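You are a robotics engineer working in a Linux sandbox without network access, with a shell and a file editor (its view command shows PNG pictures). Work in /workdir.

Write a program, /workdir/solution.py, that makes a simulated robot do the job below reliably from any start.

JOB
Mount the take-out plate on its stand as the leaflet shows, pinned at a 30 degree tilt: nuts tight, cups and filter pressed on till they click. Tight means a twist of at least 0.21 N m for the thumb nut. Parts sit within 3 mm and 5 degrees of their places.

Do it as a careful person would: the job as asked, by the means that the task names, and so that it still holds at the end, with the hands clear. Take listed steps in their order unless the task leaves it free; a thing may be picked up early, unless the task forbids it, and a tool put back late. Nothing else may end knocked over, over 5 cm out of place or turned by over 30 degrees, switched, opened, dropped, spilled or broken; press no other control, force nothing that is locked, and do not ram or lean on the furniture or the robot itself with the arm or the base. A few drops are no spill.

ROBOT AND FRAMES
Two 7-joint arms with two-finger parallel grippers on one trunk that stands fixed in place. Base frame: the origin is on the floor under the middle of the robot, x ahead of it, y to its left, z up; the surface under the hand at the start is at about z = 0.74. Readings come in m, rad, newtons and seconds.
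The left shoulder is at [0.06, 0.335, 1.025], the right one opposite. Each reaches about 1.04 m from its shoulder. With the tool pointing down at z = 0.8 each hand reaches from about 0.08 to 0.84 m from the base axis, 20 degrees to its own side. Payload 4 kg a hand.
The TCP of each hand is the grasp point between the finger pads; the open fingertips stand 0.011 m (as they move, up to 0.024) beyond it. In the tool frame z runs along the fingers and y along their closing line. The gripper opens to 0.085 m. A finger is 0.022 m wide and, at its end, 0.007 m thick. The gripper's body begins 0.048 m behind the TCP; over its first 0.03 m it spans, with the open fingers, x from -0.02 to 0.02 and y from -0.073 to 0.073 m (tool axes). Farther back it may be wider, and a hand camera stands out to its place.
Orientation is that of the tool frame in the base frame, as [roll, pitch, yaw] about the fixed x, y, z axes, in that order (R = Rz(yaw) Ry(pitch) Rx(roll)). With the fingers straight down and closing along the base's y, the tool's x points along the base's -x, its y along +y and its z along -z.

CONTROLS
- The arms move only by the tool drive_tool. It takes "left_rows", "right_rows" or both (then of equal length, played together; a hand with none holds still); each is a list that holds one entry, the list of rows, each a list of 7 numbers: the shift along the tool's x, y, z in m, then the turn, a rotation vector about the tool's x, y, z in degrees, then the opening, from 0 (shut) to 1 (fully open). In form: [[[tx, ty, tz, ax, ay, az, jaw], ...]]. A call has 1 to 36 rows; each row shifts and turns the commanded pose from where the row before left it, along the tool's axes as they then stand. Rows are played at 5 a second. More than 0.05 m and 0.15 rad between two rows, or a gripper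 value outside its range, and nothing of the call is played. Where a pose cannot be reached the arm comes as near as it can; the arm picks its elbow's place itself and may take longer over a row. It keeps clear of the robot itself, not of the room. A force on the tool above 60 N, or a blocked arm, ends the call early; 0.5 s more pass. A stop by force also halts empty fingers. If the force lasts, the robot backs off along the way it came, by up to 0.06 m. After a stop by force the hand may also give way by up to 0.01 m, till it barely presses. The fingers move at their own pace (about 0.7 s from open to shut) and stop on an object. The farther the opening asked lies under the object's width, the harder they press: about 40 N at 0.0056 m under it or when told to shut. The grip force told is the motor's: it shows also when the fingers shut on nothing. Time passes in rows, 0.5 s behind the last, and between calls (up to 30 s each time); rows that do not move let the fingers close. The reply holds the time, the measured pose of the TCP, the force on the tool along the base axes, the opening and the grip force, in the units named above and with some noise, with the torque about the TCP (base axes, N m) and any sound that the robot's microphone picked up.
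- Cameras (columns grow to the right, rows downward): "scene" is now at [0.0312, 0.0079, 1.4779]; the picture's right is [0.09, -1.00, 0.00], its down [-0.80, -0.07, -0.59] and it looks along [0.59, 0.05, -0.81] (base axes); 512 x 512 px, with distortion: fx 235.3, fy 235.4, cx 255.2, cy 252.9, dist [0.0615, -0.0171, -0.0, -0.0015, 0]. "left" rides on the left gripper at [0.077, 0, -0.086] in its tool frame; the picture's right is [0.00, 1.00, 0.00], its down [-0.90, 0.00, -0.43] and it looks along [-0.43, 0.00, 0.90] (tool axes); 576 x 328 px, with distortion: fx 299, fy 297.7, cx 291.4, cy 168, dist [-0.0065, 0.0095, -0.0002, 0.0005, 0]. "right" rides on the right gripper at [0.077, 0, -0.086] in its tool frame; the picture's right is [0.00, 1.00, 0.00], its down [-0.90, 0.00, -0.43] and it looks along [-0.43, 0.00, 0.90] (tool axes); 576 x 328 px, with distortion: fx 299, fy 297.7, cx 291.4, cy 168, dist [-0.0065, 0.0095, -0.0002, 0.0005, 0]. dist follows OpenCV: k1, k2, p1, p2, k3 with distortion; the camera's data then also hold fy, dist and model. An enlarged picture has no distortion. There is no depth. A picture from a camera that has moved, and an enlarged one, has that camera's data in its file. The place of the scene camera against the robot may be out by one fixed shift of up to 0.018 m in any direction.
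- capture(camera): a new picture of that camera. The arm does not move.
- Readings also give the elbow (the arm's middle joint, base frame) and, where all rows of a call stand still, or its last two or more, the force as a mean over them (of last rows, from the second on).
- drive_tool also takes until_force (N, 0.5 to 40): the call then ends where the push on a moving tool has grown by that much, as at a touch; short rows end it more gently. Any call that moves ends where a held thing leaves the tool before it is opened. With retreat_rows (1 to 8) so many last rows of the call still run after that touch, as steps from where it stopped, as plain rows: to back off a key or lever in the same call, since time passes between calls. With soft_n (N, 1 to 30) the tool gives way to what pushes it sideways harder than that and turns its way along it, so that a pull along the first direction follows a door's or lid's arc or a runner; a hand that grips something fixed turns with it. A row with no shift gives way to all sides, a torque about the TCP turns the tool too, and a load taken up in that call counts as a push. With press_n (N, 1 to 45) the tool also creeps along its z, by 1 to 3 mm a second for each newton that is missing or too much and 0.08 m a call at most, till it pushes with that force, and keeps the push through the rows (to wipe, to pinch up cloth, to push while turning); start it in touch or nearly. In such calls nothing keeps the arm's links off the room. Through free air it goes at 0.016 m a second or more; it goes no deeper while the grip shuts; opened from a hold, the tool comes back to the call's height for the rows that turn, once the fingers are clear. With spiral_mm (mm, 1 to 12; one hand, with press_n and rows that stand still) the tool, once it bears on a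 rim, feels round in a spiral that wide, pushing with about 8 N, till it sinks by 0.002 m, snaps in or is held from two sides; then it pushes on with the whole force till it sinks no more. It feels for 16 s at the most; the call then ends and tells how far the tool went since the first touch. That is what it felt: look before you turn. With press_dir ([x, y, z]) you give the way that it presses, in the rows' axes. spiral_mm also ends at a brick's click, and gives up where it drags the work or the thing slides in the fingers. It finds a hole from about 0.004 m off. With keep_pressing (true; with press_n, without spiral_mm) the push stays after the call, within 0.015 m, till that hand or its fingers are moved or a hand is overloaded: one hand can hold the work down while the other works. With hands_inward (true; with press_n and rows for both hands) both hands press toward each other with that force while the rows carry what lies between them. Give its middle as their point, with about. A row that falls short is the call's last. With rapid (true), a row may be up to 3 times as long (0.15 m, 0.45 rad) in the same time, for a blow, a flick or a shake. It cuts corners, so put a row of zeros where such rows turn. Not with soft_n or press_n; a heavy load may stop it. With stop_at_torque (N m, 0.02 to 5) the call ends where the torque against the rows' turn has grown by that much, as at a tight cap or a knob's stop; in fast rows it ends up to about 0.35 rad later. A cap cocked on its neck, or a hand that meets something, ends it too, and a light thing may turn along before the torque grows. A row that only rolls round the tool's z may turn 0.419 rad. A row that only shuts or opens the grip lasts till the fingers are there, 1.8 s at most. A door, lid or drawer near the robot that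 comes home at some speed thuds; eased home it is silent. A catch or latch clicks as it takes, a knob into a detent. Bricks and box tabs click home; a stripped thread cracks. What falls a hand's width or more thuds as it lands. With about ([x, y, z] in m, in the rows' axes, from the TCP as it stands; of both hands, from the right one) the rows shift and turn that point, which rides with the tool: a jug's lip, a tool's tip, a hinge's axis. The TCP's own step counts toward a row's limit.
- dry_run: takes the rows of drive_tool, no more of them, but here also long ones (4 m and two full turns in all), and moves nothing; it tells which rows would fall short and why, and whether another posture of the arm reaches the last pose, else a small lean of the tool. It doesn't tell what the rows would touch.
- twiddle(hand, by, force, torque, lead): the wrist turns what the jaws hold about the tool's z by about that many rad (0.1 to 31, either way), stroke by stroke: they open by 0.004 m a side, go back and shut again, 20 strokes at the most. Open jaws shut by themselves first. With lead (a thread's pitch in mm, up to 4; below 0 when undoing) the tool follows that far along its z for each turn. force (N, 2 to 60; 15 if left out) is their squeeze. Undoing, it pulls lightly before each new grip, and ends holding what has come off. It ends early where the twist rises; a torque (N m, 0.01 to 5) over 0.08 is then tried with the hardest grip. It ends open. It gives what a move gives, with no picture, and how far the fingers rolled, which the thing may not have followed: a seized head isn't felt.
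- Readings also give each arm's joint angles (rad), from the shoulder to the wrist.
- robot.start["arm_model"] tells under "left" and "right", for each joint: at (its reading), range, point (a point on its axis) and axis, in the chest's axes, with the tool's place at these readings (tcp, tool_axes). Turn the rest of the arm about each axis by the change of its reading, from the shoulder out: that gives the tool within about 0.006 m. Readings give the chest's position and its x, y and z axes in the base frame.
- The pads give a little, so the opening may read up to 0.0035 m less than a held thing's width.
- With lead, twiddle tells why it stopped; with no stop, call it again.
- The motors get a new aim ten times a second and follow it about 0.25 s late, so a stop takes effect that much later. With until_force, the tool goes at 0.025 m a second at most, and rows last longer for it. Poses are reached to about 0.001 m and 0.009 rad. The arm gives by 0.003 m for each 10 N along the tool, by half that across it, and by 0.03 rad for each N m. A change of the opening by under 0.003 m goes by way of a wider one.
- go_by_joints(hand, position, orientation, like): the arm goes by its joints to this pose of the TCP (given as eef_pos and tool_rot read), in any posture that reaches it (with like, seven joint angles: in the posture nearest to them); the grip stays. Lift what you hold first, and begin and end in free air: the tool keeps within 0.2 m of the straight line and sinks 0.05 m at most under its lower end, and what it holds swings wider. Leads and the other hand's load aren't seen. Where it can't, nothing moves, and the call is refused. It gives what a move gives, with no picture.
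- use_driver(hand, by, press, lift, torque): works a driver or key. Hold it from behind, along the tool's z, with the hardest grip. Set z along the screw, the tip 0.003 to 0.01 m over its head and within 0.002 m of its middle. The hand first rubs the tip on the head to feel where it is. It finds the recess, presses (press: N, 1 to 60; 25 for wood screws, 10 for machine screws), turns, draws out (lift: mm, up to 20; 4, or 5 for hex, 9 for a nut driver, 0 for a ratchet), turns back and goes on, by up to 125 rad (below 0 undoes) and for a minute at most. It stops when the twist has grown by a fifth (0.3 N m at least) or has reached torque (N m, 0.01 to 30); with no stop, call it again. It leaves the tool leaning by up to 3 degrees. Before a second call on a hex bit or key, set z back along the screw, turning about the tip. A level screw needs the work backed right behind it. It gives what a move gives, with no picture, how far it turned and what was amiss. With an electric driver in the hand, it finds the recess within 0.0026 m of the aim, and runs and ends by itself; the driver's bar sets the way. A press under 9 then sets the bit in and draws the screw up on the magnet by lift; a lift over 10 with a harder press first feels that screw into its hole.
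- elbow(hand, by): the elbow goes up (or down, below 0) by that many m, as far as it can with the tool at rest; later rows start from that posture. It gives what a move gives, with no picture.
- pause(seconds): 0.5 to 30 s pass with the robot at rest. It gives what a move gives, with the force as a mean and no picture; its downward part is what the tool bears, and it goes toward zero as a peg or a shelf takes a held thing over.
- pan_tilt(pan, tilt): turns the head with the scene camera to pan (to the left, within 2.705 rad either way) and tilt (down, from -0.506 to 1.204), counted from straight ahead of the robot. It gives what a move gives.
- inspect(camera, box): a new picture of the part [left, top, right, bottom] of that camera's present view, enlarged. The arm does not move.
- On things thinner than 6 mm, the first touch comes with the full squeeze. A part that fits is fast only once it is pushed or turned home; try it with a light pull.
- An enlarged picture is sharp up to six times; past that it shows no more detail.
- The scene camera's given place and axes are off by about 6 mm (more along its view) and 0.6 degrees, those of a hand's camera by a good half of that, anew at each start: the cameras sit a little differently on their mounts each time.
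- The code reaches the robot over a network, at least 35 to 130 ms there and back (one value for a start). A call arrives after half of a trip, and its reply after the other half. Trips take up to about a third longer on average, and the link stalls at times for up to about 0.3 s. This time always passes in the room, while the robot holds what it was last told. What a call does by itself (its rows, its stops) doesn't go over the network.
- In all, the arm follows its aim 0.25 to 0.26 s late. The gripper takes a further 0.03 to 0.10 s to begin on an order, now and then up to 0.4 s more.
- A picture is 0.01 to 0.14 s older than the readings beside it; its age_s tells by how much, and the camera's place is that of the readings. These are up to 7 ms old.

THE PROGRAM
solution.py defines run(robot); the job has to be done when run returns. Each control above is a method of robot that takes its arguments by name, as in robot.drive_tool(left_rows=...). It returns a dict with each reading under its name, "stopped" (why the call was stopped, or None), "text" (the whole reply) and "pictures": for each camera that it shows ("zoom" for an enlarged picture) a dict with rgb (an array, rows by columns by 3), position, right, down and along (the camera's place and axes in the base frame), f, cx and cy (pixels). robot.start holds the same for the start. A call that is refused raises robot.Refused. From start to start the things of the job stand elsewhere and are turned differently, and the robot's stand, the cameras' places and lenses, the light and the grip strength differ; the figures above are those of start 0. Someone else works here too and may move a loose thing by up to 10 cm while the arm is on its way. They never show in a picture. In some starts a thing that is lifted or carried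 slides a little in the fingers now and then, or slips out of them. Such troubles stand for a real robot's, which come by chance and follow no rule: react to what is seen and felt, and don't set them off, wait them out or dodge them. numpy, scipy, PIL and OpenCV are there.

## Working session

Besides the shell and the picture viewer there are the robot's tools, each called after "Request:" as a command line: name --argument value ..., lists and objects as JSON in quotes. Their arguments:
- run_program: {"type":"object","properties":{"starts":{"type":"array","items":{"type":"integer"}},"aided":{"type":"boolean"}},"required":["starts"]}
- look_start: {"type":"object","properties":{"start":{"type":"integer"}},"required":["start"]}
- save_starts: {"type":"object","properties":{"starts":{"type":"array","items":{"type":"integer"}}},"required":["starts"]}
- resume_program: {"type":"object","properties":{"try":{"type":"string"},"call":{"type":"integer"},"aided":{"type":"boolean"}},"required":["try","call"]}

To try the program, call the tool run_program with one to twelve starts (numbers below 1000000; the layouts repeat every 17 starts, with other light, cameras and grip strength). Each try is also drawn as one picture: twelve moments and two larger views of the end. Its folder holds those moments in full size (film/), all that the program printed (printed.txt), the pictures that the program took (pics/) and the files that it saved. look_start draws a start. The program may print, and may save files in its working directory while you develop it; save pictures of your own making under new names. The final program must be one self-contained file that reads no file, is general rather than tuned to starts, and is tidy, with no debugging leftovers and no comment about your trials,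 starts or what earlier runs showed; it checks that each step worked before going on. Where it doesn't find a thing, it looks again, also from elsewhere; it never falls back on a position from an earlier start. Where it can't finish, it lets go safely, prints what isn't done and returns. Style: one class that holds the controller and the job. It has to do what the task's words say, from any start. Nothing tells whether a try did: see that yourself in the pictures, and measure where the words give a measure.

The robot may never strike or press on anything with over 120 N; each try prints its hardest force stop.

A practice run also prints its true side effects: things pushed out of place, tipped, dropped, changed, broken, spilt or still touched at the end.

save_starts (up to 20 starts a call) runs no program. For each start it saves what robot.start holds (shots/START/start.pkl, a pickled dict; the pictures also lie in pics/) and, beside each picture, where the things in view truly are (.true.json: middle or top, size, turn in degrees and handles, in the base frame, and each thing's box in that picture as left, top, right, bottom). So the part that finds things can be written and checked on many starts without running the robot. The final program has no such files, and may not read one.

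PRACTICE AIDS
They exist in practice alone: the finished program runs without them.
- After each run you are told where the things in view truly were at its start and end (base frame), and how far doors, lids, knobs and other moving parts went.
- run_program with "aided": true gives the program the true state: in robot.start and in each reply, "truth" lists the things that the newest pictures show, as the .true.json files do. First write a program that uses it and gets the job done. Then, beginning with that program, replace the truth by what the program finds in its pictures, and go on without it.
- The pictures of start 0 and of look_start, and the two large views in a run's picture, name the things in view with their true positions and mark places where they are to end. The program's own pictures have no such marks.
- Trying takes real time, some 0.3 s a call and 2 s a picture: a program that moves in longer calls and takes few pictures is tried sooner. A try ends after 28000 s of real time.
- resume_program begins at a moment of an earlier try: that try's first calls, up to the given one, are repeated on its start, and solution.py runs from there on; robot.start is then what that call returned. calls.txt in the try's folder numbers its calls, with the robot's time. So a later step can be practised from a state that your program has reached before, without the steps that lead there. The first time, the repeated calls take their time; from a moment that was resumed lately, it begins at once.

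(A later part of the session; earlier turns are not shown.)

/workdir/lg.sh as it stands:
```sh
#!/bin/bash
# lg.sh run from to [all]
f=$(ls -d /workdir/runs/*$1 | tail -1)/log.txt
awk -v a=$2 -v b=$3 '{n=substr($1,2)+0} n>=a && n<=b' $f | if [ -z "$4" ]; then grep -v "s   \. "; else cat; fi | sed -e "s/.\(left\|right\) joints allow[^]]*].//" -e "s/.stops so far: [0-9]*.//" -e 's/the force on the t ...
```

```bash
cd /workdir && for s in 16 15 8; do grep -A8 -m1 "press_pin" runs/017_start$s/log.txt | tail -6| cut -c1-250; done; grep "^#71 " runs/017_start14/log.txt; ./lg.sh 017_start14 60 66 all; ./lg.sh 017_start3 114 123 all;  ./lg.sh 017_start8 105 125 all;  ./lg.sh 017_start10 163 183 all
```

```text
#67 160s   . drive r [ 556.5 -268.   822.7] F [1.1 0.2 0.1] gap 0.0  
#68 163s   . drive r [ 555.5 -229.6  821.7] F [-0.7 -0.3 -0.8] gap 0.0 {'until_force': 10} 
#69 168s   . drive r [ 556.6 -216.4  823.4] F [ 0.1 -0.9  0. ] gap 0.0 {'until_force': 8} ['stopped in row 20 (right hand): the force on the tool changed by as much as was asked; the commanded pose now ']
#69 168s in [-1.6  0.1 -0.3 -0.1  0.3 -0. ] 
#70 169s   . drive r [ 556.4 -217.   822.9] F [-0.1 -2.   0.9] gap 6.2  
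#71 170s   . go_by r [ 556.2 -266.7  822.8] F [-0.1  0.2  0.1] gap 6.2  
#67 150s   . drive r [ 556.2 -267.6  822.4] F [0.3 0.8 0.6] gap 0.1  
#68 152s   . drive r [ 556.4 -230.9  822.2] F [-0.2 -0.6  0.7] gap 0.1 {'until_force': 10} 
#69 157s   . drive r [ 556.8 -216.6  821.8] F [-0.5 -1.7  0.7] gap 0.1 {'until_force': 8} ['stopped in row 21 (right hand): the force on the tool changed by as much as was asked; the commanded pose now ']
#69 157s in [-0.5 -0.3  0.7  0.2  0.4  0.2] 
#70 158s   . drive r [ 556.  -216.6  821.2] F [-1.  -2.9  0.8] gap 5.9  
#71 159s   . go_by r [ 555.8 -266.3  821.5] F [-0.2 -0.1  0. ] gap 5.9  
#63 141s   . go_by r [ 355.8 -267.6  821.1] F [ 0.  -0.5  0.1] gap 85.1  
#64 142s   . drive r [ 356.  -267.8  821.3] F [-0.9 -0.3 -0.3] gap 0.2  
#65 145s   . drive r [ 356.7 -230.1  821.2] F [-0.6  0.5 -0.4] gap 0.2 {'until_force': 10} 
#66 150s   . drive r [ 355.9 -216.5  822.1] F [-0.6 -1.1  0.3] gap 0.2 {'until_force': 8} ['stopped in row 19 (right hand): the force on the tool changed by as much as was asked; the commanded pose now ']
#66 150s in [-1.5  0.8 -0.   0.   0.1 -0.1] 
#67 151s   . drive r [ 355.9 -217.   821. ] F [-0.5 -2.3  1. ] gap 6.5  
#71 177s   . drive r [677.1 230.3 819.8] F [ 4.4 -5.2  1. ] gap 0.0 {'until_force': 8} 
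#71 177s in [-2.  -0.9 -0.   0.3  0.5  0.1] 
#60 149s . go_by l [694. 254. 926.3] F [-0.1 -0.5 0.6] gap 26.2 
#61 152s . go_by l [678.6 293.1 905.4] F [0.7 0.3 -0.5] gap 26.2 
#62 153s . drive l [678.7 292.7 905.7] F [-1. 0.1 0.4] gap 85.1 
#64 153s seated index pin S [-47.5 -169.5 68.1] tilt 92.3 score 0.49 moved [0.6 1.7 0. 2.5 -0.3 -0.] err [0.1 -0.1 1.1] truetilt 93 priorerr [0. -0.1 0.5] ((0.79), (2.2))
#64 153s STEP 6 press_pin [] real 475 cpu 9
#65 157s . go_by l [190.2 670.1 1140.5] F [-0.6 0.1 -0.1] gap 85.1 
#66 162s . go_by r [683.7 -431.8 1029.9] F [-0.5 -0.5 0.3] gap 85.4 
#114 257s . drive r [476.5 43.1 877.3] F [-0.4 0.1 -0.7] gap 27.5 {'until_force': 5} ['stopped in row 9: FORCE
#114 257s in [0.7 -0.9 -12.6 -0.3 0.1 0.] 
#115 263s . drive r [476.7 40.7 869.9] F [0.1 0.2 1.8] gap 27.5 {'press_n': 12, 'spiral_mm': 4} ['the right tool went since the first touch: [0.0004, -0.0022, -0.0072]', 'stopped in row 8: i
#115 263s in [-3.6 -0.6 -6.1 -0.2 0.1 0.] 
#116 296s . twidd r [479.6 42.1 870.2] F [-0.2 0.1 0.1] gap 41.2 ['fingers rolled: 6.999', 'strokes: 4']
#117 297s . go_by r [480.5 42.2 870.2] F [0.6 0.5 -0.9] gap 41.2 
#118 361s . twidd r [481.5 42.5 867.9] F [0.6 0. -0.7] gap 41.2 ['fingers rolled: 15.184', 'strokes: 6']
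#119 362s . go_by r [481.4 42.3 867.8] F [0.9 0.2 -1.] gap 41.2 
#120 441s . twidd r [482. 42.4 866.] F [0.3 -0.7 0.4] gap 41.2 ['fingers rolled: 15.045', 'strokes: 7', 'stopped: the twist at the wrist rose to the torque asked for']
#121 441s ! go_by_joints the robot refused a move (it found no way there; nothing moved) S [-18.2 42.3 124.3] [1.6 0.8 1. 1.8 -0.7 0.5 -2.1] [1.7 0.8 1.2 1.8 -0.6 0.6 -2.2] [453. 42.5 916.2]
#121 441s Setback: the robot refused a move (it found no way there; nothing moved).
#122 441s seated thumb nut S [-7.3 43.4 106.] tilt 30.3 score 0.64 moved [-0.8 1.3 1. -0.6 -0.3 0.] err [-1.2 1.4 1.7] truetilt 30 priorerr [0.1 0.1 1.2] ((0.92), (1.8))
#122 441s STEP 9 mount ['right thumb nut'] real 870 cpu 15
#123 444s . go_by r [505.5 -242.2 911.2] F [0. -0.1 0.3] gap 41.2 
#105 235s . drive l [334.4 -230.8 799.5] F [0. -0.1 0.] gap 38.5 
#106 237s . drive l [334.7 -230.9 770.5] F [0.8 -0.4 0.4] gap 38.5 {'until_force': 6} 
#107 238s . drive l [334.7 -230.9 770.6] F [-0.9 0.2 1.2] gap 27.7 
#108 240s . drive l [334.5 -231. 830.5] F [-0.1 -0.1 -0.7] gap 27.7 
#109 246s . drive l [354.6 40.9 913.2] F [0.6 0.2 -0.3] gap 27.7 
#110 246s hold thumb nut S [-34.5 40.8 155.] tilt 30.2 score 0.60 moved [0. 0. 0. 0. 0. -0.] err [0.6 0. 0.1] truetilt 30 priorerr [0.6 0. 0.1] 
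#111 248s . drive l [370.3 42.4 885.] F [0.4 -0.1 -1.3] gap 27.7 {'until_force': 5} 
#112 251s . drive l [378.6 41.6 871.5] F [-0.8 -0.1 0.7] gap 27.7 {'until_force': 5} ['stopped in row 11: FORCE
#112 251s in [0.3 -0.4 -8.8 0.1 -0.2 0.] 
#113 284s . twidd l [379.7 42. 870.4] F [-0.5 0.1 0.1] gap 41.5 ['fingers rolled: 6.999', 'strokes: 4']
#114 285s . go_by l [379.7 42. 870.4] F [-0.8 0.2 0.4] gap 41.5 
#115 345s . twidd l [380.5 41.7 868.5] F [-0.2 -0.4 0.1] gap 41.5 ['fingers rolled: 14.137', 'strokes: 6']
#116 346s . go_by l [380.6 41.7 868.6] F [0.2 0.5 -0.7] gap 41.5 
#117 418s . twidd l [382.6 42.4 865.5] F [1. -0.6 -0.6] gap 41.5 ['fingers rolled: 15.708', 'strokes: 6']
#118 419s . go_by l [381.5 41.2 865.3] F [-0.2 0. 0.1] gap 41.5 
#119 442s . twidd l [382.3 41.9 865.2] F [0.9 -0.4 -0.5] gap 41.5 ['fingers rolled: 1.239', 'strokes: 3', 'stopped: the twist at the wrist rose to the torque asked for']
#120 443s . go_by l [353.3 41.7 915.8] F [0.1 -0.3 0.6] gap 41.5 
#121 443s seated thumb nut S [-6.2 42.2 105.9] tilt 28.6 score 0.60 moved [-0.1 0.2 0.4 -0.4 1.4 0.] err [-0.2 0.1 -1.4] truetilt 30 priorerr [-0.1 -0.1 -1.7] ((0.89), (0.8))
#121 443s STEP 9 mount ['right thumb nut'] real 843 cpu 14
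#122 446s . go_by l [379.5 -138.3 955.1] F [0.5 0.6 -0.4] gap 41.5 
#123 449s . go_by l [372.1 -339. 857.7] F [-1.3 -0.1 -1.] gap 41.5 
#124 450s . drive l [372.2 -338.8 857.6] F [0. -0.4 0.4] gap 84.9 
#163 525s hold thumb nut S [-35.2 -42.5 155.6] tilt 30.1 score 0.38 moved [0. 0. 0. 0. -0. -0.] err [0.8 -0.1 2.9] truetilt 149 priorerr [0.8 -0.1 2.9] 
#164 527s . drive r [570.9 -42.5 886.1] F [-0.2 -0.6 -1.2] gap 28.3 {'until_force': 5} 
#165 531s . drive r [583.6 -41.7 863.2] F [-1.4 1.7 -0.3] gap 28.3 {'until_force': 5} ['stopped in row 15: FORCE
#165 531s in [0.6 0.3 1.5 0. -0.1 0.1] 
#166 554s . twidd r [583.7 -41.7 863.] F [0.7 0.3 0.4] gap 42.0 ['fingers rolled: 6.999', 'strokes: 3']
#167 555s . go_by r [583.9 -41.3 863.1] F [0.4 0.4 0.3] gap 42.0 
#168 616s . twidd r [582.3 -42.5 862.2] F [-0.1 -0.4 -0.7] gap 42.0 ['fingers rolled: 14.137', 'strokes: 6']
#169 617s . go_by r [583.6 -42.1 862.7] F [-0.7 -1.2 -1.1] gap 42.0 
#170 688s . twidd r [583.2 -41.9 863.3] F [-0.3 -0.6 -0.9] gap 41.5 ['fingers rolled: 15.708', 'strokes: 6']
#171 689s . go_by r [583.2 -41.9 863.2] F [0.4 0.1 -0.6] gap 41.5 
#172 761s . twidd r [582.5 -42.5 863.5] F [0.4 -0.6 0.1] gap 41.5 ['fingers rolled: 15.708', 'strokes: 6']
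#173 762s . go_by r [582.9 -42.4 864.] F [0.3 -0.5 -0.3] gap 41.5 
#174 833s . twidd r [582.2 -42.2 863.9] F [-1.1 -0.1 0.] gap 41.1 ['fingers rolled: 15.708', 'strokes: 6']
#175 834s . go_by r [583.4 -42.1 865.] F [0.6 -0.1 0.2] gap 41.1 
#176 906s . twidd r [583.9 -42.5 864.8] F [-0.3 0.4 0.4] gap 41.1 ['fingers rolled: 15.708', 'strokes: 6']
#177 906s . go_by r [582.4 -41.8 864.4] F [0.5 -0.6 -0.9] gap 41.1 
#178 978s . twidd r [582.8 -42.2 864.4] F [-0.1 0. 0.2] gap 41.1 ['fingers rolled: 15.708', 'strokes: 6']
#179 979s . go_by r [582.8 -42.2 864.4] F [-0.1 0.2 -0.2] gap 41.1 
#180 991s . twidd r [580.9 -41.6 868.8] F [-0.7 -0.2 -0.6] gap 27.2 ['fingers rolled: -5.411', 'strokes: 2', 'stopped: it has come off its thread and is still held']
#181 992s . drive r [580.9 -41.6 868.9] F [0.5 -0.3 -0.9] gap 27.2 
#181 992s Setback: the thumb nut does not run down tight.
#182 993s . go_by r [552.1 -41.6 919.7] F [-0.4 0.2 -1.] gap 27.2 
#183 999s . drive r [469.7 -249.5 830.4] F [0. -0.4 -0.7] gap 27.2 
```

```bash
cd /workdir && ls && wc -l src/* && cat mk.sh && cat ed.py && cat src/dev.py 2>/dev/null || cat dev.py
```

```text
an.sh
ba.py
dev.py
devlib.py
e1.py
e2.py
e3.py
e4.py
e5.py
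e6.py
e7.py
ed.py
f1.txt
f2.txt
fake.py
fit_parts.py
fit_stand.py
fit_stand2.py
fk.sh
gather.py
gv.py
lab.py
leaflets.pkl
lg.sh
mk.sh
mont.py
mounts.pkl
mounts_ref.pkl
parts_look.pkl
parts_zoom.pkl
pics
rec.py
runs
sh.py
shots
solution.py
src
src_v1
src_v2
standpar.pkl
start0
t_cal.py
t_cal2.py
t_col.py
t_hold.py
t_kin.py
t_leaf.py
t_leaf2.py
t_mod.py
t_ov.py
t_part.py
t_part2.py
t_pin.py
t_plan.py
t_prof.py
t_show.py
t_tilt.py
t_tone.py
t_x.py
tri.py
truths.py
v
  135 src/a_geometry.py
  113 src/b_robot.py
  109 src/c_things.py
  457 src/d_vision.py
  247 src/e_motion.py
  179 src/f_looking.py
  204 src/g_handling.py
  126 src/h_job.py
 1570 total
#!/bin/bash
# mk.sh dev [STOP] [RESUME] | final
cd /workdir
if [ "$1" = dev ]; then (cat src/*.py dev.py; echo "STOP=${2:-99}"; echo "RESUME='$3'"; echo "$4") > solution.py
else cat src/*.py | grep -v "self.note(" | python -c "
import sys;print(sys.stdin.read().replace('\n    def note(self, *a, **k):\n        pass\n',''),end='')" > solution.py; fi
python -c "import solution" && wc -l solution.py
import glob
def rep(old,new,count=1):
    hits=[f for f in sorted(glob.glob('/workdir/src/*.py')) if old in open(f).read()]
    assert len(hits)==1 or (count==0 and hits),(hits,old[:80])
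    for f in hits:
        s=open(f).read(); assert count==0 or s.count(old)==count,(s.count(old),old[:80]); open(f,'w').write(s.replace(old,new))
def fn(name,new):
    """replace a whole function or method"""
    import re
    for f in sorted(glob.glob('/workdir/src/*.py')):
        s=open(f).read(); m=re.search(r'^( *)def '+name+r'\(.*\n(?:(?:\1 +.*)?\n)*',s,re.M)
        if m:
            t=m.group(0); tail=t[len(t.rstrip('\n')):]
            open(f,'w').write(s[:m.start()]+(new.strip('\n')+tail if new.strip() else '')+s[m.end():]); return
    raise KeyError(name)


import pickle, time, os, traceback
np.set_printoptions(precision=1, suppress=True, linewidth=200)
TRUE = {"index pin": "index pin", "thumb nut": "thumb nut", "dowel": "locating dowel", "filter": "vacuum filter", "cup": "bellows cup", "plate": "take-out plate"}
class Spy:
    def __init__(s, robot): s.r, s.start, s.Refused, s.n, s.truth = robot, robot.start, robot.Refused, 0, []
    def __getattr__(s, name):
        def call(**a):
            s.n += 1; r = getattr(s.r, name)(**a)
            if r.get('truth'): s.truth = r['truth']
            return r
        return call
def ddd(a, b):
    s = to_step(inv(a) @ b); return np.r_[s[:3], np.degrees(s[3:])]
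class Dev(Job):
    def __init__(s, robot):
        s.log = open('log.txt', 'w'); s.rec = open('rec.pkl', 'wb'); s.steps = 0; s.skip = 0; s.t0 = time.time()
        if 'arm_model' in robot.start and not RESUME: super().__init__(Spy(robot))
        else:
            d = pickle.load(open(RESUME, 'rb')); s.__dict__.update(d); s.robot = Spy(robot); s.robot.n = d['n']; s.skip = d['steps']; s.steps = 0
            s.done = [x for x in SEATS if x.name in [y.name for y in s.done]]
            for x in s.sightings: x.kind = [k for k in KINDS if k.name == x.kind.name][0]
    def say(s, *a): print(f"#{s.robot.n} {s.state['time']:.0f}s", *a, file=s.log, flush=True)
    def command(s, c, **a):
        try: r = super().command(c, **a)
        except RuntimeError as e: s.say('!', c, e, 'S', carry(inv(s.stand), s.tool()[:3, 3]) if s.stand is not None else '', s.angles(), np.array(a.get('like', [])), 1e3 * np.array(a.get('position', [])), s.state.get('heard')); raise
        extra = [l[:110] for l in s.state['text'].split('\n') if not l.startswith(('time', 'left', 'right', 'chest', 'head', 'truth', 'stops so far'))]
        s.say('  .', c[:5], s.hand[0], s.tool()[:3, 3], 'F', np.array(s.state[s.hand + '_ft_force']), 'gap', round(s.gap(), 1), {k: v for k, v in a.items() if k in ('until_force', 'press_n', 'spiral_mm')} or '', extra or '')
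        return r
    def develop(s, picture):
        v = super().develop(picture)
        pic = {k: x for k, x in picture.items() if k != 'rgb'}; pic['png'] = cv2.imencode('.png', picture['rgb'])[1]
        v.raw = dict(pic=pic, tool=s.tool(), gap=s.gap(), camera=v.camera, tone=s.tones.get(s.hand), hand=s.hand, n=s.robot.n, truth=s.robot.truth)
        return v
    def note(s, tag, **k):
        if 'pose' in k:
            kind = k['kind']; mid = (0, 0, 11 if kind is PLATE else kind.length / 2); c = carry(k['pose'], mid)
            T = [t for t in s.robot.truth if t['name'] == TRUE[kind.name]]; out = ''
            if T:
                t = min(T, key=lambda t: norm(np.array(t['centre']) * 1e3 - c)); k['true'] = t; R = s.tool()[:3, :3] if tag == 'hold' else np.eye(3)
                out = f"err {(c - np.array(t['centre']) * 1e3) @ R} truetilt {t['tilt']}"
                if 'prior' in k: out += f" priorerr {(carry(k['prior'], mid) - np.array(t['centre']) * 1e3) @ R}"
            s.say(tag, kind.name, 'S', carry(inv(s.stand), c), f"tilt {angle_between(k['pose'][:3, 2], UP):.1f} score {k['score']:.2f}", f"moved {ddd(k['prior'], k['pose'])}" if 'prior' in k else '', out, k.get('more', ''))
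            pickle.dump(dict(k, tag=tag, kind=kind.name, views=[v.raw for v in k['views']], fixtures=s.fixtures(), stand=s.stand), s.rec); s.rec.flush()
        elif tag == 'plan':
            p = k['plan']; s.say('plan', p.hand, 'final' if p.goal.final else f'rest {carry(inv(s.stand), p.target[:3, 3])} up {p.target[2, 2]:.0f}', np.array([q.cost for q in k['plans']]), 'lean', round(angle_between(p.grip[:3, 2], -UP)), 'part in tool', inv(p.grip)[:3, 3])
        elif tag == 'in': s.say('in', ddd(k['home'], s.tool()), 'clicked' if s.clicked else '')
        else:
            pickle.dump(dict(k, tag=tag, kind='none', views=[v.raw for v in k.pop('views')], stand=s.stand), s.rec)
            s.say(tag, {a: np.round(b, 2) for a, b in k.items()}, [t.get('now') for t in s.robot.truth if 'cradle' in t['name']])
    def recover(s):
        if s.held and s.gap() < 3 and s.robot.truth:
            s.robot.capture(camera='scene'); s.say('LOST', [(carry(inv(s.stand), np.array(t['centre']) * 1e3), t['tilt']) for t in s.robot.truth if t['name'] == TRUE[s.held.kind.name] and not 26 < t['tilt'] < 34])
        super().recover()
    def persist(s, step, *a):
        s.steps += 1
        if s.steps <= s.skip: return
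        if s.steps > STOP and step.__name__ != 'park': return
        s.say('STEP', s.steps, step.__name__, [getattr(x, 'name', x) for x in a], f'real {time.time() - s.t0:.0f} cpu {time.process_time():.0f}')
        pickle.dump(dict({k: v for k, v in s.__dict__.items() if k not in ('robot', 'log', 'rec', 't0')}, n=s.robot.n, steps=s.steps - 1), open(f'state{s.steps}.pkl', 'wb'))
        r = super().persist(step, *a)
        if step.__name__ in ('calibrate', 'find_stand'): s.say('stand', ddd(np.eye(4), s.stand), [(np.array(t['pivot']) * 1e3) for t in s.robot.truth if 'cradle' in t['name']], len(s.sightings))
        return r
_print = print
def print(*a, **k):
    if 'file' in k or not str(a[0]).startswith('Setback'): _print(*a, **k)
    elif DEV: DEV[0].say(*a)
DEV = []
def run(robot):
    d = Dev(robot); DEV[:] = [d]
    try: d.run()
    except Exception: d.say('CRASH', traceback.format_exc()); raise
    d.robot.capture(camera='scene'); C = [t for t in d.robot.truth if 'cradle' in t['name']]
    if C:
        S = shift(C[0]['pivot'][0] * 1e3, C[0]['pivot'][1] * 1e3, 740) @ turn(Z, 45 * round(np.degrees(np.arctan2(d.stand[1, 0], d.stand[0, 0])) / 45)); out = []
        for seat in SEATS:
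            c = carry(cradle_on(S, 30) @ seat.pose, (0, 0, 11 if seat.kind is PLATE else seat.kind.length / 2)); T = [t for t in d.robot.truth if t['name'] == TRUE[seat.kind.name]]
            t = min(T, key=lambda t: norm(np.array(t['centre']) * 1e3 - c), default=None)
            out.append(f"{seat.name.split()[-1][:3]} {norm(np.array(t['centre']) * 1e3 - c):.1f}/{t['tilt']}" if t else 'unseen')
        d.say('FINAL', C[0]['now'], *out)
    d.say('END', f'real {time.time() - d.t0:.0f} cpu {time.process_time():.0f}')
```

```bash
cd /workdir && cat src/a_geometry* src/b_robot* src/c_things*
```

```text
"""Mounts the take-out plate on its stand, pinned at 30 degrees, in the leaflet's order.

Lengths are in mm, angles in degrees (joint angles in rad), poses are 4 x 4 matrices.
The stand's frame lies on the table under the pivot: x away from the robot, y to its left.
A part's frame lies at the end that goes in first, with z along the part.
"""
import contextlib
import heapq
import itertools
import re
from functools import partial
from types import SimpleNamespace

import cv2
import numpy as np
from numpy.linalg import inv, norm
from scipy.spatial.transform import Rotation

X, Y, Z = 0, 1, 2
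HANDS = ("left", "right")
UP = np.array([0.0, 0.0, 1.0])


# ---------------------------------------------------------------- poses and solids

def unit(v):
    return v / np.maximum(norm(v, axis=-1, keepdims=True), 1e-9)


def shift(x=0.0, y=0.0, z=0.0):
    offset = np.stack(np.broadcast_arrays(x, y, z), -1)
    pose = np.tile(np.eye(4), offset.shape[:-1] + (1, 1))
    pose[..., :3, 3] = offset
    return pose


def turn(axis, degrees):
    angle = np.radians(degrees)
    pose = np.tile(np.eye(4), np.shape(angle) + (1, 1))
    i, j = (axis + 1) % 3, (axis + 2) % 3
    pose[..., i, i] = pose[..., j, j] = np.cos(angle)
    pose[..., j, i], pose[..., i, j] = np.sin(angle), -np.sin(angle)
    return pose


def placed(position, rotation):
    pose = shift(*position)
    pose[:3, :3] = rotation.as_matrix()
    return pose


def pointing(position, axis):
    """A pose with its z along the axis and its y level."""
    axis = unit(np.asarray(axis, float))
    azimuth, slope = np.degrees([np.arctan2(axis[Y], axis[X]), np.arccos(np.clip(axis[Z], -1, 1))])
    return shift(*position) @ turn(Z, azimuth) @ turn(Y, slope)


def from_step(step):
    """The pose for a shift and a rotation vector in rad."""
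    return placed(step[:3], Rotation.from_rotvec(step[3:]))


def to_step(pose):
    return np.r_[pose[:3, 3], Rotation.from_matrix(pose[:3, :3]).as_rotvec()]


def apart(a, b):
    """How far two poses differ, with a degree counted as half a mm."""
    return norm(to_step(inv(a) @ b) * (1, 1, 1, 29, 29, 29))


def spaced(poses, stride, angle):
    """Poses along a path, at most a stride and an angle in rad apart, without its first one."""
    steps = np.array([to_step(inv(a) @ b) for a, b in zip(poses, poses[1:])])
    ends = np.cumsum(np.r_[0, np.maximum(norm(steps[:, :3], axis=1) / stride, norm(steps[:, 3:], axis=1) / angle)])
    stops = np.interp(np.linspace(0, ends[-1], int(ends[-1]) + 2)[1:-1], ends, range(len(poses)))
    return [poses[int(k)] @ from_step(steps[int(k)] * (k % 1)) for k in stops] + [poses[-1]]


def carry(pose, points):
    """Points (n x 3, or one) of a pose's frame, in the frame that the pose is given in."""
    points = np.asarray(points, float)
    moved = np.atleast_2d(points) @ np.swapaxes(pose[..., :3, :3], -1, -2) + pose[..., None, :3, 3]
    return moved[..., 0, :] if points.ndim == 1 else moved


def angle_between(a, b):
    return np.degrees(np.arccos(np.clip((unit(a) * unit(b)).sum(-1), -1, 1)))


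def grid(*values):
    """All combinations of the values, one column for each."""
    return np.array(list(itertools.product(*values)), float)


def block(pose, low, high, rounding=0.0):
    """A box whose upright edges are rounded."""
    low, high = np.array(low, float), np.array(high, float)
    return SimpleNamespace(pose=pose @ shift(*(low + high) / 2), half=abs(high - low) / 2, rounding=rounding)


def drum(pose, radius, bottom, top):
    return block(pose, (-radius, -radius, bottom), (radius, radius, top), radius)


def distance(points, solids):
    """How far each point is from the nearest solid; below zero inside."""
    flat = points.reshape(-1, 3).astype(np.float32)
    least = np.full(len(flat), 1e4, np.float32)
    for solid in solids:
        pose, (a, b, c) = solid.pose.astype(np.float32), solid.half.astype(np.float32)
        x, y, z = abs(pose[:3, :3].T @ (flat - pose[:3, 3]).T)
        side = outside(x - a + solid.rounding, y - b + solid.rounding) - solid.rounding
        least = np.minimum(least, outside(side, z - c))
    return least.reshape(points.shape[:-1])


def outside(a, b):
    return np.sqrt(np.maximum(a, 0) ** 2 + np.maximum(b, 0) ** 2) + np.minimum(np.maximum(a, b), 0)


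def hidden(points, eyes, solids):
    """Whether a solid, taken as a box, lies between each point and its eye."""
    covered = np.zeros(np.broadcast_shapes(np.shape(points), np.shape(eyes))[:-1], bool)
    for solid in solids:
        start = carry(inv(solid.pose), points)
        ray = carry(inv(solid.pose), eyes) - start + 1e-9
        half = solid.half - 1
        first, second = (-half - start) / ray, (half - start) / ray
        enters, leaves = np.minimum(first, second).max(-1), np.maximum(first, second).min(-1)
        covered |= (enters < leaves) & (leaves > 0) & (enters < 1)
    return covered


# ---------------------------------------------------------------- the robot's body

FULL_GAP = 85.0
CAMERA_MOUNT = shift(77, 0, -86) @ turn(Z, 90) @ turn(X, -25.5)
HEAD_POLE = drum(np.eye(4), 70, 0, 1600)
SWIVELS = np.radians(np.arange(-75, 76, 15))


def fingertip(gap):
    """How far the fingertips stand beyond the TCP."""
    return np.sqrt(57.5 ** 2 - (gap / 2 - 5.5) ** 2) - 33


def hand_balls(gap):
    """Balls (x, y, z, radius) that cover the fingers, the gripper, its camera and the wrist."""
    half, tip = gap / 2, fingertip(gap)
    finger = [(x, half + y, tip, 0) for x in (-11, 0, 11) for y in (0, 7)]
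    finger += [(x, half + y, tip - z, 3.5) for x in (-8, 0, 8) for y, z in ((3.5, 4), (11, 8))]
    finger += [(x, half + 7.5, tip - z, 7) for x in (-5, 5) for z in (14, 22, 30, 39)]
    finger += [(x, half + 13, tip - 52, 14) for x in (-5, 5)]
    finger += list(np.linspace((0, half + 13, tip - 52, 16), (0, 44 + half / 5, -75, 22), 4)[1:])
    finger += [(0, 20, -72, 24), (58, 26, -155, 28)]
    body = [(0, 0, -110, 44), (0, 0, -145, 46), (79, 0, -99, 27), (50, 0, -115, 20), (-38, 0, -102, 25),
            (0, 0, -190, 50), (0, 0, -245, 52), (0, 0, -310, 70)]
    return np.vstack([finger, np.array(finger) * (1, -1, 1, 1), body])


def finger_solids(tool, gap):
    """The fingers as their own hand's camera sees them."""
    half, tip = gap / 2, fingertip(gap)
    boxes = [((-11.7, half - 0.5, tip - 45), (11.7, half + 8, tip + 0.7)), ((-12, half, tip - 45), (9, half + 14, tip - 6)),
             ((-15, half, -60), (15, half + 30, tip - 39)), ((-20, 0, -70), (20, 75, tip - 55))]
    return [block(tool @ turn(Z, side), *box) for side in (0, 180) for box in boxes]


def make_arm(model, chest, tool):
    """An arm's chain of joints from the robot's own account of it."""
    points = carry(chest, 1000 * np.array(model["point"]))
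    axes = unit(np.array(model["axis"]) @ chest[:3, :3].T)
    joints = [np.eye(4)] + [pointing(p, a) for p, a in zip(points, axes)] + [tool]
    spans = (np.diff([points[0], points[1], points[3], points[5], tool[:3, 3]], axis=0) * axes[::2]).sum(1)
    signs = np.ones(7)
    signs[::2] = np.sign(spans)
    chain = np.eye(4)
    for k, angle in enumerate(np.degrees(signs * model["at"])):
        chain = chain @ turn(Y if k % 2 else Z, angle)
    rest = inv(chain) @ tool
    return SimpleNamespace(links=[inv(a) @ b for a, b in zip(joints, joints[1:])], at=np.array(model["at"]),
                           limits=np.array(model["range"]).T, shoulder=points[0] + spans[0] * axes[0],
                           lengths=abs(spans[1:]), signs=signs, roll=np.arctan2(rest[Y, X], rest[X, X]))


def joint_frames(arm, angles):
    """The poses of the seven joints and, last, of the tool."""
    frames = [np.eye(4)]
    for k in range(7):
        frames.append(frames[-1] @ arm.links[k] @ turn(Z, np.degrees(angles[..., k] - arm.at[k])))
    return np.stack(frames[1:] + [frames[-1] @ arm.links[7]])


def solve_joints(arm, pose, angles):
    """Joint angles near the given ones that bring the tool as near as they can to the pose."""
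    for _ in range(15):
        frames = joint_frames(arm, angles)
        local = inv(frames[7]) @ frames[:7]
        jacobian = np.hstack([np.cross(local[:, :3, 3], local[:, :3, Z]), 300 * local[:, :3, Z]]).T
        miss = to_step(inv(frames[7]) @ pose) * (1, 1, 1, 300, 300, 300)
        step = jacobian.T @ np.linalg.solve(jacobian @ jacobian.T + 200 * np.eye(6), miss)
        angles = np.clip(angles + step / max(1, 4 * abs(step).max()), arm.limits[0] + 0.1, arm.limits[1] - 0.1)
    return angles


def postures(arm, poses, near, tie):
    """For each tool pose the easiest posture, tied so strongly to a near one, and its cost, infinite out of reach."""
    upper, fore, hand = arm.lengths
    wrist = carry(poses, (0, 0, -hand)) - arm.shoulder
    span = norm(wrist, axis=1, keepdims=True)
    along = np.minimum((upper ** 2 + span ** 2 - fore ** 2) / (2 * span), upper)
    side = unit(np.cross(wrist, UP))
    bend = np.cos(SWIVELS)[:, None, None] * np.cross(side, unit(wrist)) + np.sin(SWIVELS)[:, None, None] * side
    elbow = along * unit(wrist) + np.sqrt(upper ** 2 - along ** 2) * bend
    chain, angles = np.eye(4), []
    for link in (unit(elbow), unit(wrist - elbow), poses[:, :3, Z], poses[:, :3, X]):
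        x, y, z = np.moveaxis((link[..., None, :] @ chain[..., :3, :3])[..., 0, :], -1, 0)
        angles += [np.arctan2(y, x), np.arccos(np.clip(z, -1, 1))]
        chain = chain @ turn(Z, np.degrees(angles[-2])) @ turn(Y, np.degrees(angles[-1]))
    angles = np.stack(angles[:6] + [angles[6] - arm.roll], -1)
    for k in (1, 5):
        flipped = angles.copy()
        flipped[..., k] *= -1
        flipped[..., [k - 1, k + 1]] += np.pi
        angles = np.concatenate([angles, flipped])
    angles = (angles * arm.signs + np.pi) % (2 * np.pi) - np.pi
    room = np.minimum(angles - arm.limits[0], arm.limits[1] - angles)
    cost = (6 * (np.maximum(0.55 - room, 0) ** 2).sum(-1) + 0.6 * np.tile(SWIVELS, 4)[:, None] ** 2
            + 3 * np.maximum(0.4 - abs(angles[..., 5]), 0) + 0.08 * (angles[..., [2, 4]] ** 2).sum(-1)
            + tie * norm((angles - near) * (1, 1, 1, 1, 1, 1, 0.5), axis=-1))
    cost[(room.min(-1) < 0.15) | (abs(angles[..., [2, 4]]).max(-1) > 2)] = np.inf
    best, each = cost.argmin(0), np.arange(len(poses))
    return angles[best, each], cost[best, each]


def clearance(poses, balls, solids):
    """How far from the solids each ball is that rides with each pose."""
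    return distance(carry(poses, balls[:, :3]), solids) - balls[:, 3]


def link_points(frames):
    """Points along the upper arm and the forearm."""
    shoulder, elbow, wrist = frames[[1, 3, 5]][..., :3, 3]
    return np.concatenate([np.linspace(shoulder, elbow, 6), np.linspace(elbow, wrist, 5)[1:]])


# ---------------------------------------------------------------- the things of the job

TABLE = 740.0
SUPPORTS = TABLE + np.array([0, 10])
TILT = 30.0
PIVOT = shift(z=95)
GREEN_BOXES = [((-80, -170, 0), (60, 170, 12)), ((-75, -156, 12), (35, -140, 115)), ((-35, 140, 12), (35, 156, 115))]
CRADLE_BOXES = [((-26, -138, -14), (26, 138, 0)), ((-68, -168, -8), (14, -158, 16)),
                ((-20, 126, 0), (20, 138, 18)), ((-20, -138, 0), (20, -126, 18))]
BOLTS = shift(*grid((-62, 42), (-110, 110), (12,)).T)
LEVER = shift(0, 165, -4) @ turn(Y, 18)
KNOB, KNOB_WIDTH = ((80, 6), (87, 11.5), (111, 11.5), (118, 7.5)), 24.0
THREAD, PITCH, TIGHT = 8.0, 1.25, 0.3
LEAFLET_LEAN = turn(Y, 28)


def cradle_on(stand, tilt):
    """The middle of the cradle's top face."""
    return stand @ PIVOT @ turn(Y, -tilt) @ shift(z=-4)


def stand_solids(stand, tilt):
    """The stand with its cradle and studs; the lever comes last."""
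    cradle = cradle_on(stand, tilt)
    return ([block(stand, *box) for box in GREEN_BOXES] + [block(cradle, *box) for box in CRADLE_BOXES]
            + [drum(cradle @ shift(y=y), 4, 0, 21) for y in (-42, 42)]
            + [drum(stand @ bolt, 5, 0, 5) for bolt in BOLTS]
            + [drum(cradle @ LEVER, 12.5, -12, 119)])


def round_kind(name, colour, profile, grip, width, mark, leans, bores=(), credible=0.55):
    """A round part by its (height, radius) profile.

    It is gripped between two heights, with the tool leaning from its axis by one of the leans when it is fitted.
    Its colour shows most at the height of its mark. A fit to pictures counts from the credible score on.
    """
    return SimpleNamespace(name=name, colour=colour, profile=profile, grip=grip, width=width, mark=mark, leans=leans,
                           bores=dict(bores), credible=credible, length=profile[-1][0], radius=max(r for _, r in profile))


PIN = round_kind("index pin", "red", ((0, 3), (2, 4), (25, 4), (25, 10.2), (51.5, 10.2), (53, 8.6)),
                 grip=(25, 53), width=20, mark=39, leans=(75, 90, 60, 45))
NUT = round_kind("thumb nut", "brass", ((0, 8), (5, 8), (5, 13.4), (16.4, 13.2)),
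                 grip=(5, 16.4), width=28, mark=10, leans=(0,), bores={16.4: 4.2})
DOWEL = round_kind("dowel", "grey", ((0, 3), (2, 4), (18, 4), (18, 7), (34, 7)),
                   grip=(18, 34), width=14, mark=32, leans=(0, 15, 30, 45, 60), credible=0.45)
FILTER = round_kind("filter", "blue", ((0, 11), (26, 11), (28, 9)),
                    grip=(2, 26), width=22, mark=14, leans=(0, 15, 30, 45, 60), bores={0: 4})
CUP = round_kind("cup", "black", ((0, 8), (9.3, 8), (12.5, 10.4), (16, 7.8), (19.5, 10.4), (21.9, 8.1), (27, 11.1)),
                 grip=(10, 27), width=20, mark=14, leans=(0, 15, 30, 45, 60))
PLATE = SimpleNamespace(name="plate", colour="grey", width=54, mark=8, leans=(0,), credible=0.6, length=8, radius=130)
PLATE_RIM = np.array([(27, -58), (27, 58), (50, 86), (50, 119), (-50, 119), (-50, 86),
                      (-27, 58), (-27, -58), (-50, -86), (-50, -119), (50, -119), (50, -86)], float)
NIPPLES = np.vstack([(0, 0, 12), grid((-35, 0, 35), (-103, 103), (12,))])
PLATE_BALLS = np.vstack([grid((-45, 0, 45), (-114, -88, 88, 114), (4,), (7,)), grid((-23, 23), (-55, 0, 55), (4,), (5,))])


def make_seat(kind, pose, stroke, name):
    """A part's place on the cradle; the part can first touch it a stroke away."""
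    return SimpleNamespace(name=name, kind=kind, pose=pose, stroke=stroke)


SIDES = (("left", 1), ("right", -1))
SEATS = ([make_seat(PIN, shift(-55, -143, 4) @ turn(X, 90), 25, "index pin"), make_seat(PLATE, np.eye(4), 21, "plate")]
         + [make_seat(NUT, shift(0, 42 * y, 8), 13, f"{side} thumb nut") for side, y in SIDES]
         + [make_seat(DOWEL, shift(0, 73 * y, -10), 18, f"{side} dowel") for side, y in SIDES]
         + [make_seat(FILTER, shift(0, 0, 12), 10, "filter")]
         + [make_seat(CUP, shift(x, 103 * y, 12), 10, f"{row} {side} cup")
            for side, y in SIDES for row, x in (("middle", 0), ("front", -35), ("rear", 35))])
KINDS = (PIN, PLATE, NUT, DOWEL, FILTER, CUP)


def part_solids(kind, pose):
    if kind is PLATE:
        ends = [block(pose @ turn(Z, end), (-half, start, 0), (half, 119, 8))
                for end in (0, 180) for half, start in ((27, 0), (39, 64), (50, 78))]
        return ends + [drum(pose @ shift(*p), r, -4, top) for p in NIPPLES for r, top in ((8, 0), (4, 10))]
    return [drum(pose, kind.profile[1][1], 0, kind.length), drum(pose, kind.radius, kind.grip[0], kind.length)]


def part_balls(kind, pose):
    balls = PLATE_BALLS if kind is PLATE else np.array([(0, 0, z, r) for z, r in kind.profile])
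    return np.c_[carry(pose, balls[:, :3]), balls[:, 3]]


def holds(kind, leans):
    """Ways to hold a part: the tool's poses in its frame, how far they lean from its axis, and their costs."""
    tip = fingertip(kind.width)
    if kind is PLATE:
        poses = shift(z=tip + np.array([0, 2.5])) @ turn(Z, 90) @ turn(Y, 180)
        return SimpleNamespace(poses=poses, leans=np.zeros(2), costs=np.array([0, 4]), width=kind.width)
    lean, bite, aside = grid(np.unique(np.outer(leans, (-1, 1))), range(-4, 9, 2), range(-9, 10, 3)).T
    poses = shift(z=np.mean(kind.grip)) @ turn(Y, 180 - lean) @ shift(aside, 0, bite - tip)
    x, _, z = np.moveaxis(carry(inv(poses), np.linspace(*kind.grip, 20)[:, None] * UP), -1, 0)
    clasped = np.clip(np.minimum(11 - abs(x), tip - z) / 6, 0, 1).mean(1) * np.ptp(kind.grip)
    costs = np.maximum(min(np.ptp(kind.grip), 18) - 3 - clasped, 0) / 3 + 1.5 * np.maximum(6 - clasped, 0)
    costs += abs(aside) / 9 + abs(abs(lean) - kind.leans[0]) / 20
    keep = (clasped > 3) & ((lean != 0) | (aside == 0))
    return SimpleNamespace(poses=poses[keep], leans=lean[keep], costs=costs[keep], width=kind.width)


def end_holds(kind):
    """Ways to hold a lying part between its two ends, for when there is no room for a finger at its side."""
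    lean, side, bite, aside = grid(range(-60, 61, 15), (-90, 90), (3, 5, 8), (-7, 0, 7)).T
    poses = (shift(z=kind.length / 2) @ turn(Z, lean) @ turn(Y, 90) @ turn(Z, side)
             @ shift(aside, 0, bite - fingertip(kind.length)))
    return SimpleNamespace(poses=poses, leans=lean, costs=16 - bite / 2 + abs(aside) / 5, width=kind.length)
```

```bash
cd /workdir && cat src/h_job*
```

```text
    # ------------------------------------------------------------ the leaflet's steps

    def measure_tilt(self):
        views = []
        for _ in range(2):
            if view := self.look(carry(cradle_on(self.stand, self.tilt) @ LEVER, 120 * UP), 220, 45, views):
                views.append(view)
        tilt, share = spot_tilt(views, self.stand)
        self.note("tilt", tilt=tilt, share=share, views=views)
        if share < 0.25:
            raise RuntimeError("the cradle's tilt cannot be made out")
        self.tilt = tilt

    def tilt_cradle(self):
        """Swings the lever till the cradle stands at its angle."""
        if self.attempt:
            self.measure_tilt()
        spin, lean = grid(range(0, 360, 30), (-30, 0, 30)).T
        grips = LEVER @ shift(z=92) @ turn(Z, spin) @ turn(Y, 180 - lean) @ shift(z=-fingertip(KNOB_WIDTH))
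        arcs = cradle_on(self.stand, np.linspace(self.tilt, TILT, 16))[:, None] @ grips
        ends, solids = arcs[[0, -1]], self.room() + stand_solids(self.stand, TILT)[:-1]
        costs = {hand: self.rate(hand, ends, -70 * ends[..., :3, Z], 45, solids)[1].sum(0) + abs(lean) / 30 for hand in self.mounts}
        self.use(min(costs, key=lambda hand: costs[hand].min()))
        arc = arcs[:, costs[self.hand].argmin()]
        self.open_to(45)
        self.hover(arc[0], -70 * arc[0, :3, Z])
        self.grip(arc[0], -70 * arc[0, :3, Z], KNOB_WIDTH)
        self.follow(arc[1:], until_force=25)
        self.tilt, self.way_out = TILT, -70 * self.tool()[:3, Z]
        self.let_go()
        self.measure_tilt()
        if abs(self.tilt - TILT) > 2:
            raise RuntimeError(f"the cradle stands at {self.tilt:.0f} degrees")
        self.tilt = TILT

    def mount(self, seat):
        """Fetches a part for a seat, setting it down on the way where it needs another grip."""
        for _ in range(4):
            if seat in self.done:
                break
            part = self.find(seat.kind)
            plan = self.plan(part, seat)
            self.pick(part, plan)
            if plan.goal.final:
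                self.insert(seat, plan.target, plan.goal.way)
            else:
                self.put_down(plan.target)
        if seat not in self.done or not self.in_place(seat):
            self.done = [other for other in self.done if other is not seat]
            raise RuntimeError(f"the {seat.name} is not in its place")

    def press_pin(self):
        """Pushes the pin fully home with an edge of the shut fingertips, and feels that its knob ends where it should."""
        place = self.place_of(SEATS[0])
        spin, lean = grid(range(0, 360, 15), (-60, -45, 45, 60)).T
        tools = place @ shift(z=PIN.length) @ turn(Z, spin) @ turn(Y, 180 - lean) @ shift(-11 * np.sign(lean), 0, -fingertip(0))
        way, solids = 50 * place[:3, Z], self.room() + self.fixtures(SEATS[0])
        costs = {hand: self.rate(hand, tools, way, 0, solids)[1] + (hand != self.hand) for hand in self.mounts}
        self.use(min(costs, key=lambda hand: costs[hand].min()))
        tool = tools[costs[self.hand].argmin()]
        self.hover(tool, way)
        self.open_to(0)
        self.way_out = way
        self.slide(shift(*way / 4) @ tool, 4, until_force=10)
        touched = self.slide(shift(*-way / 6) @ tool, 1, until_force=8 + 4 * self.attempt)
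        self.note("in", home=tool)
        proud = (self.tool() - tool)[:3, 3] @ place[:3, Z]
        self.let_go()
        if not touched or proud > 2:
            raise RuntimeError("the index pin is not fully home")

    def step_back(self):
        self.look(carry(cradle_on(self.stand, TILT), (0, -20, 20)), 260, 30)

    def recover(self):
        """Backs off, and puts down what the hand still holds or notes where it was lost."""
        if self.held and self.opening == 0 and self.gap() > 3:
            self.back_off()
            self.set_aside()
        elif self.held:
            self.sighting(self.held.kind, np.r_[self.tool()[:2, 3], TABLE + 15]).trust = 99
        self.let_go()

    def persist(self, step, *arguments):
        for self.attempt in range(TRIES):
            try:
                self.recover()
                return step(*arguments)
            except RuntimeError as setback:
                print(f"Setback: {setback}.")
        raise RuntimeError("there were too many setbacks")

    def work(self):
        """Does the leaflet's steps, and then goes over them again to see that everything still sits."""
        self.persist(self.find_stand)
        for hand in reversed(HANDS):
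            self.persist(self.calibrate, hand)
        self.persist(self.tilt_cradle)
        for seat in SEATS:
            self.persist(self.mount, seat)
            if seat is SEATS[0] or seat is SEATS[-1]:
                self.persist(self.press_pin)
        self.persist(self.step_back)
        for seat in SEATS[1:]:
            self.persist(self.mount, seat)

    def run(self):
        try:
            self.work()
        except RuntimeError as setback:
            print(f"Giving up: {setback}.")
        with contextlib.suppress(RuntimeError):
            self.recover()
        with contextlib.suppress(RuntimeError):
            if self.held:
                self.lower()
            self.persist(self.park)
        missing = [seat.name for seat in SEATS if seat not in self.done]
        print("Not done: " + ", ".join(missing) + "." if missing else "The plate is mounted.")

    def note(self, *a, **k):
        pass


def run(robot):
    Job(robot).run()
```

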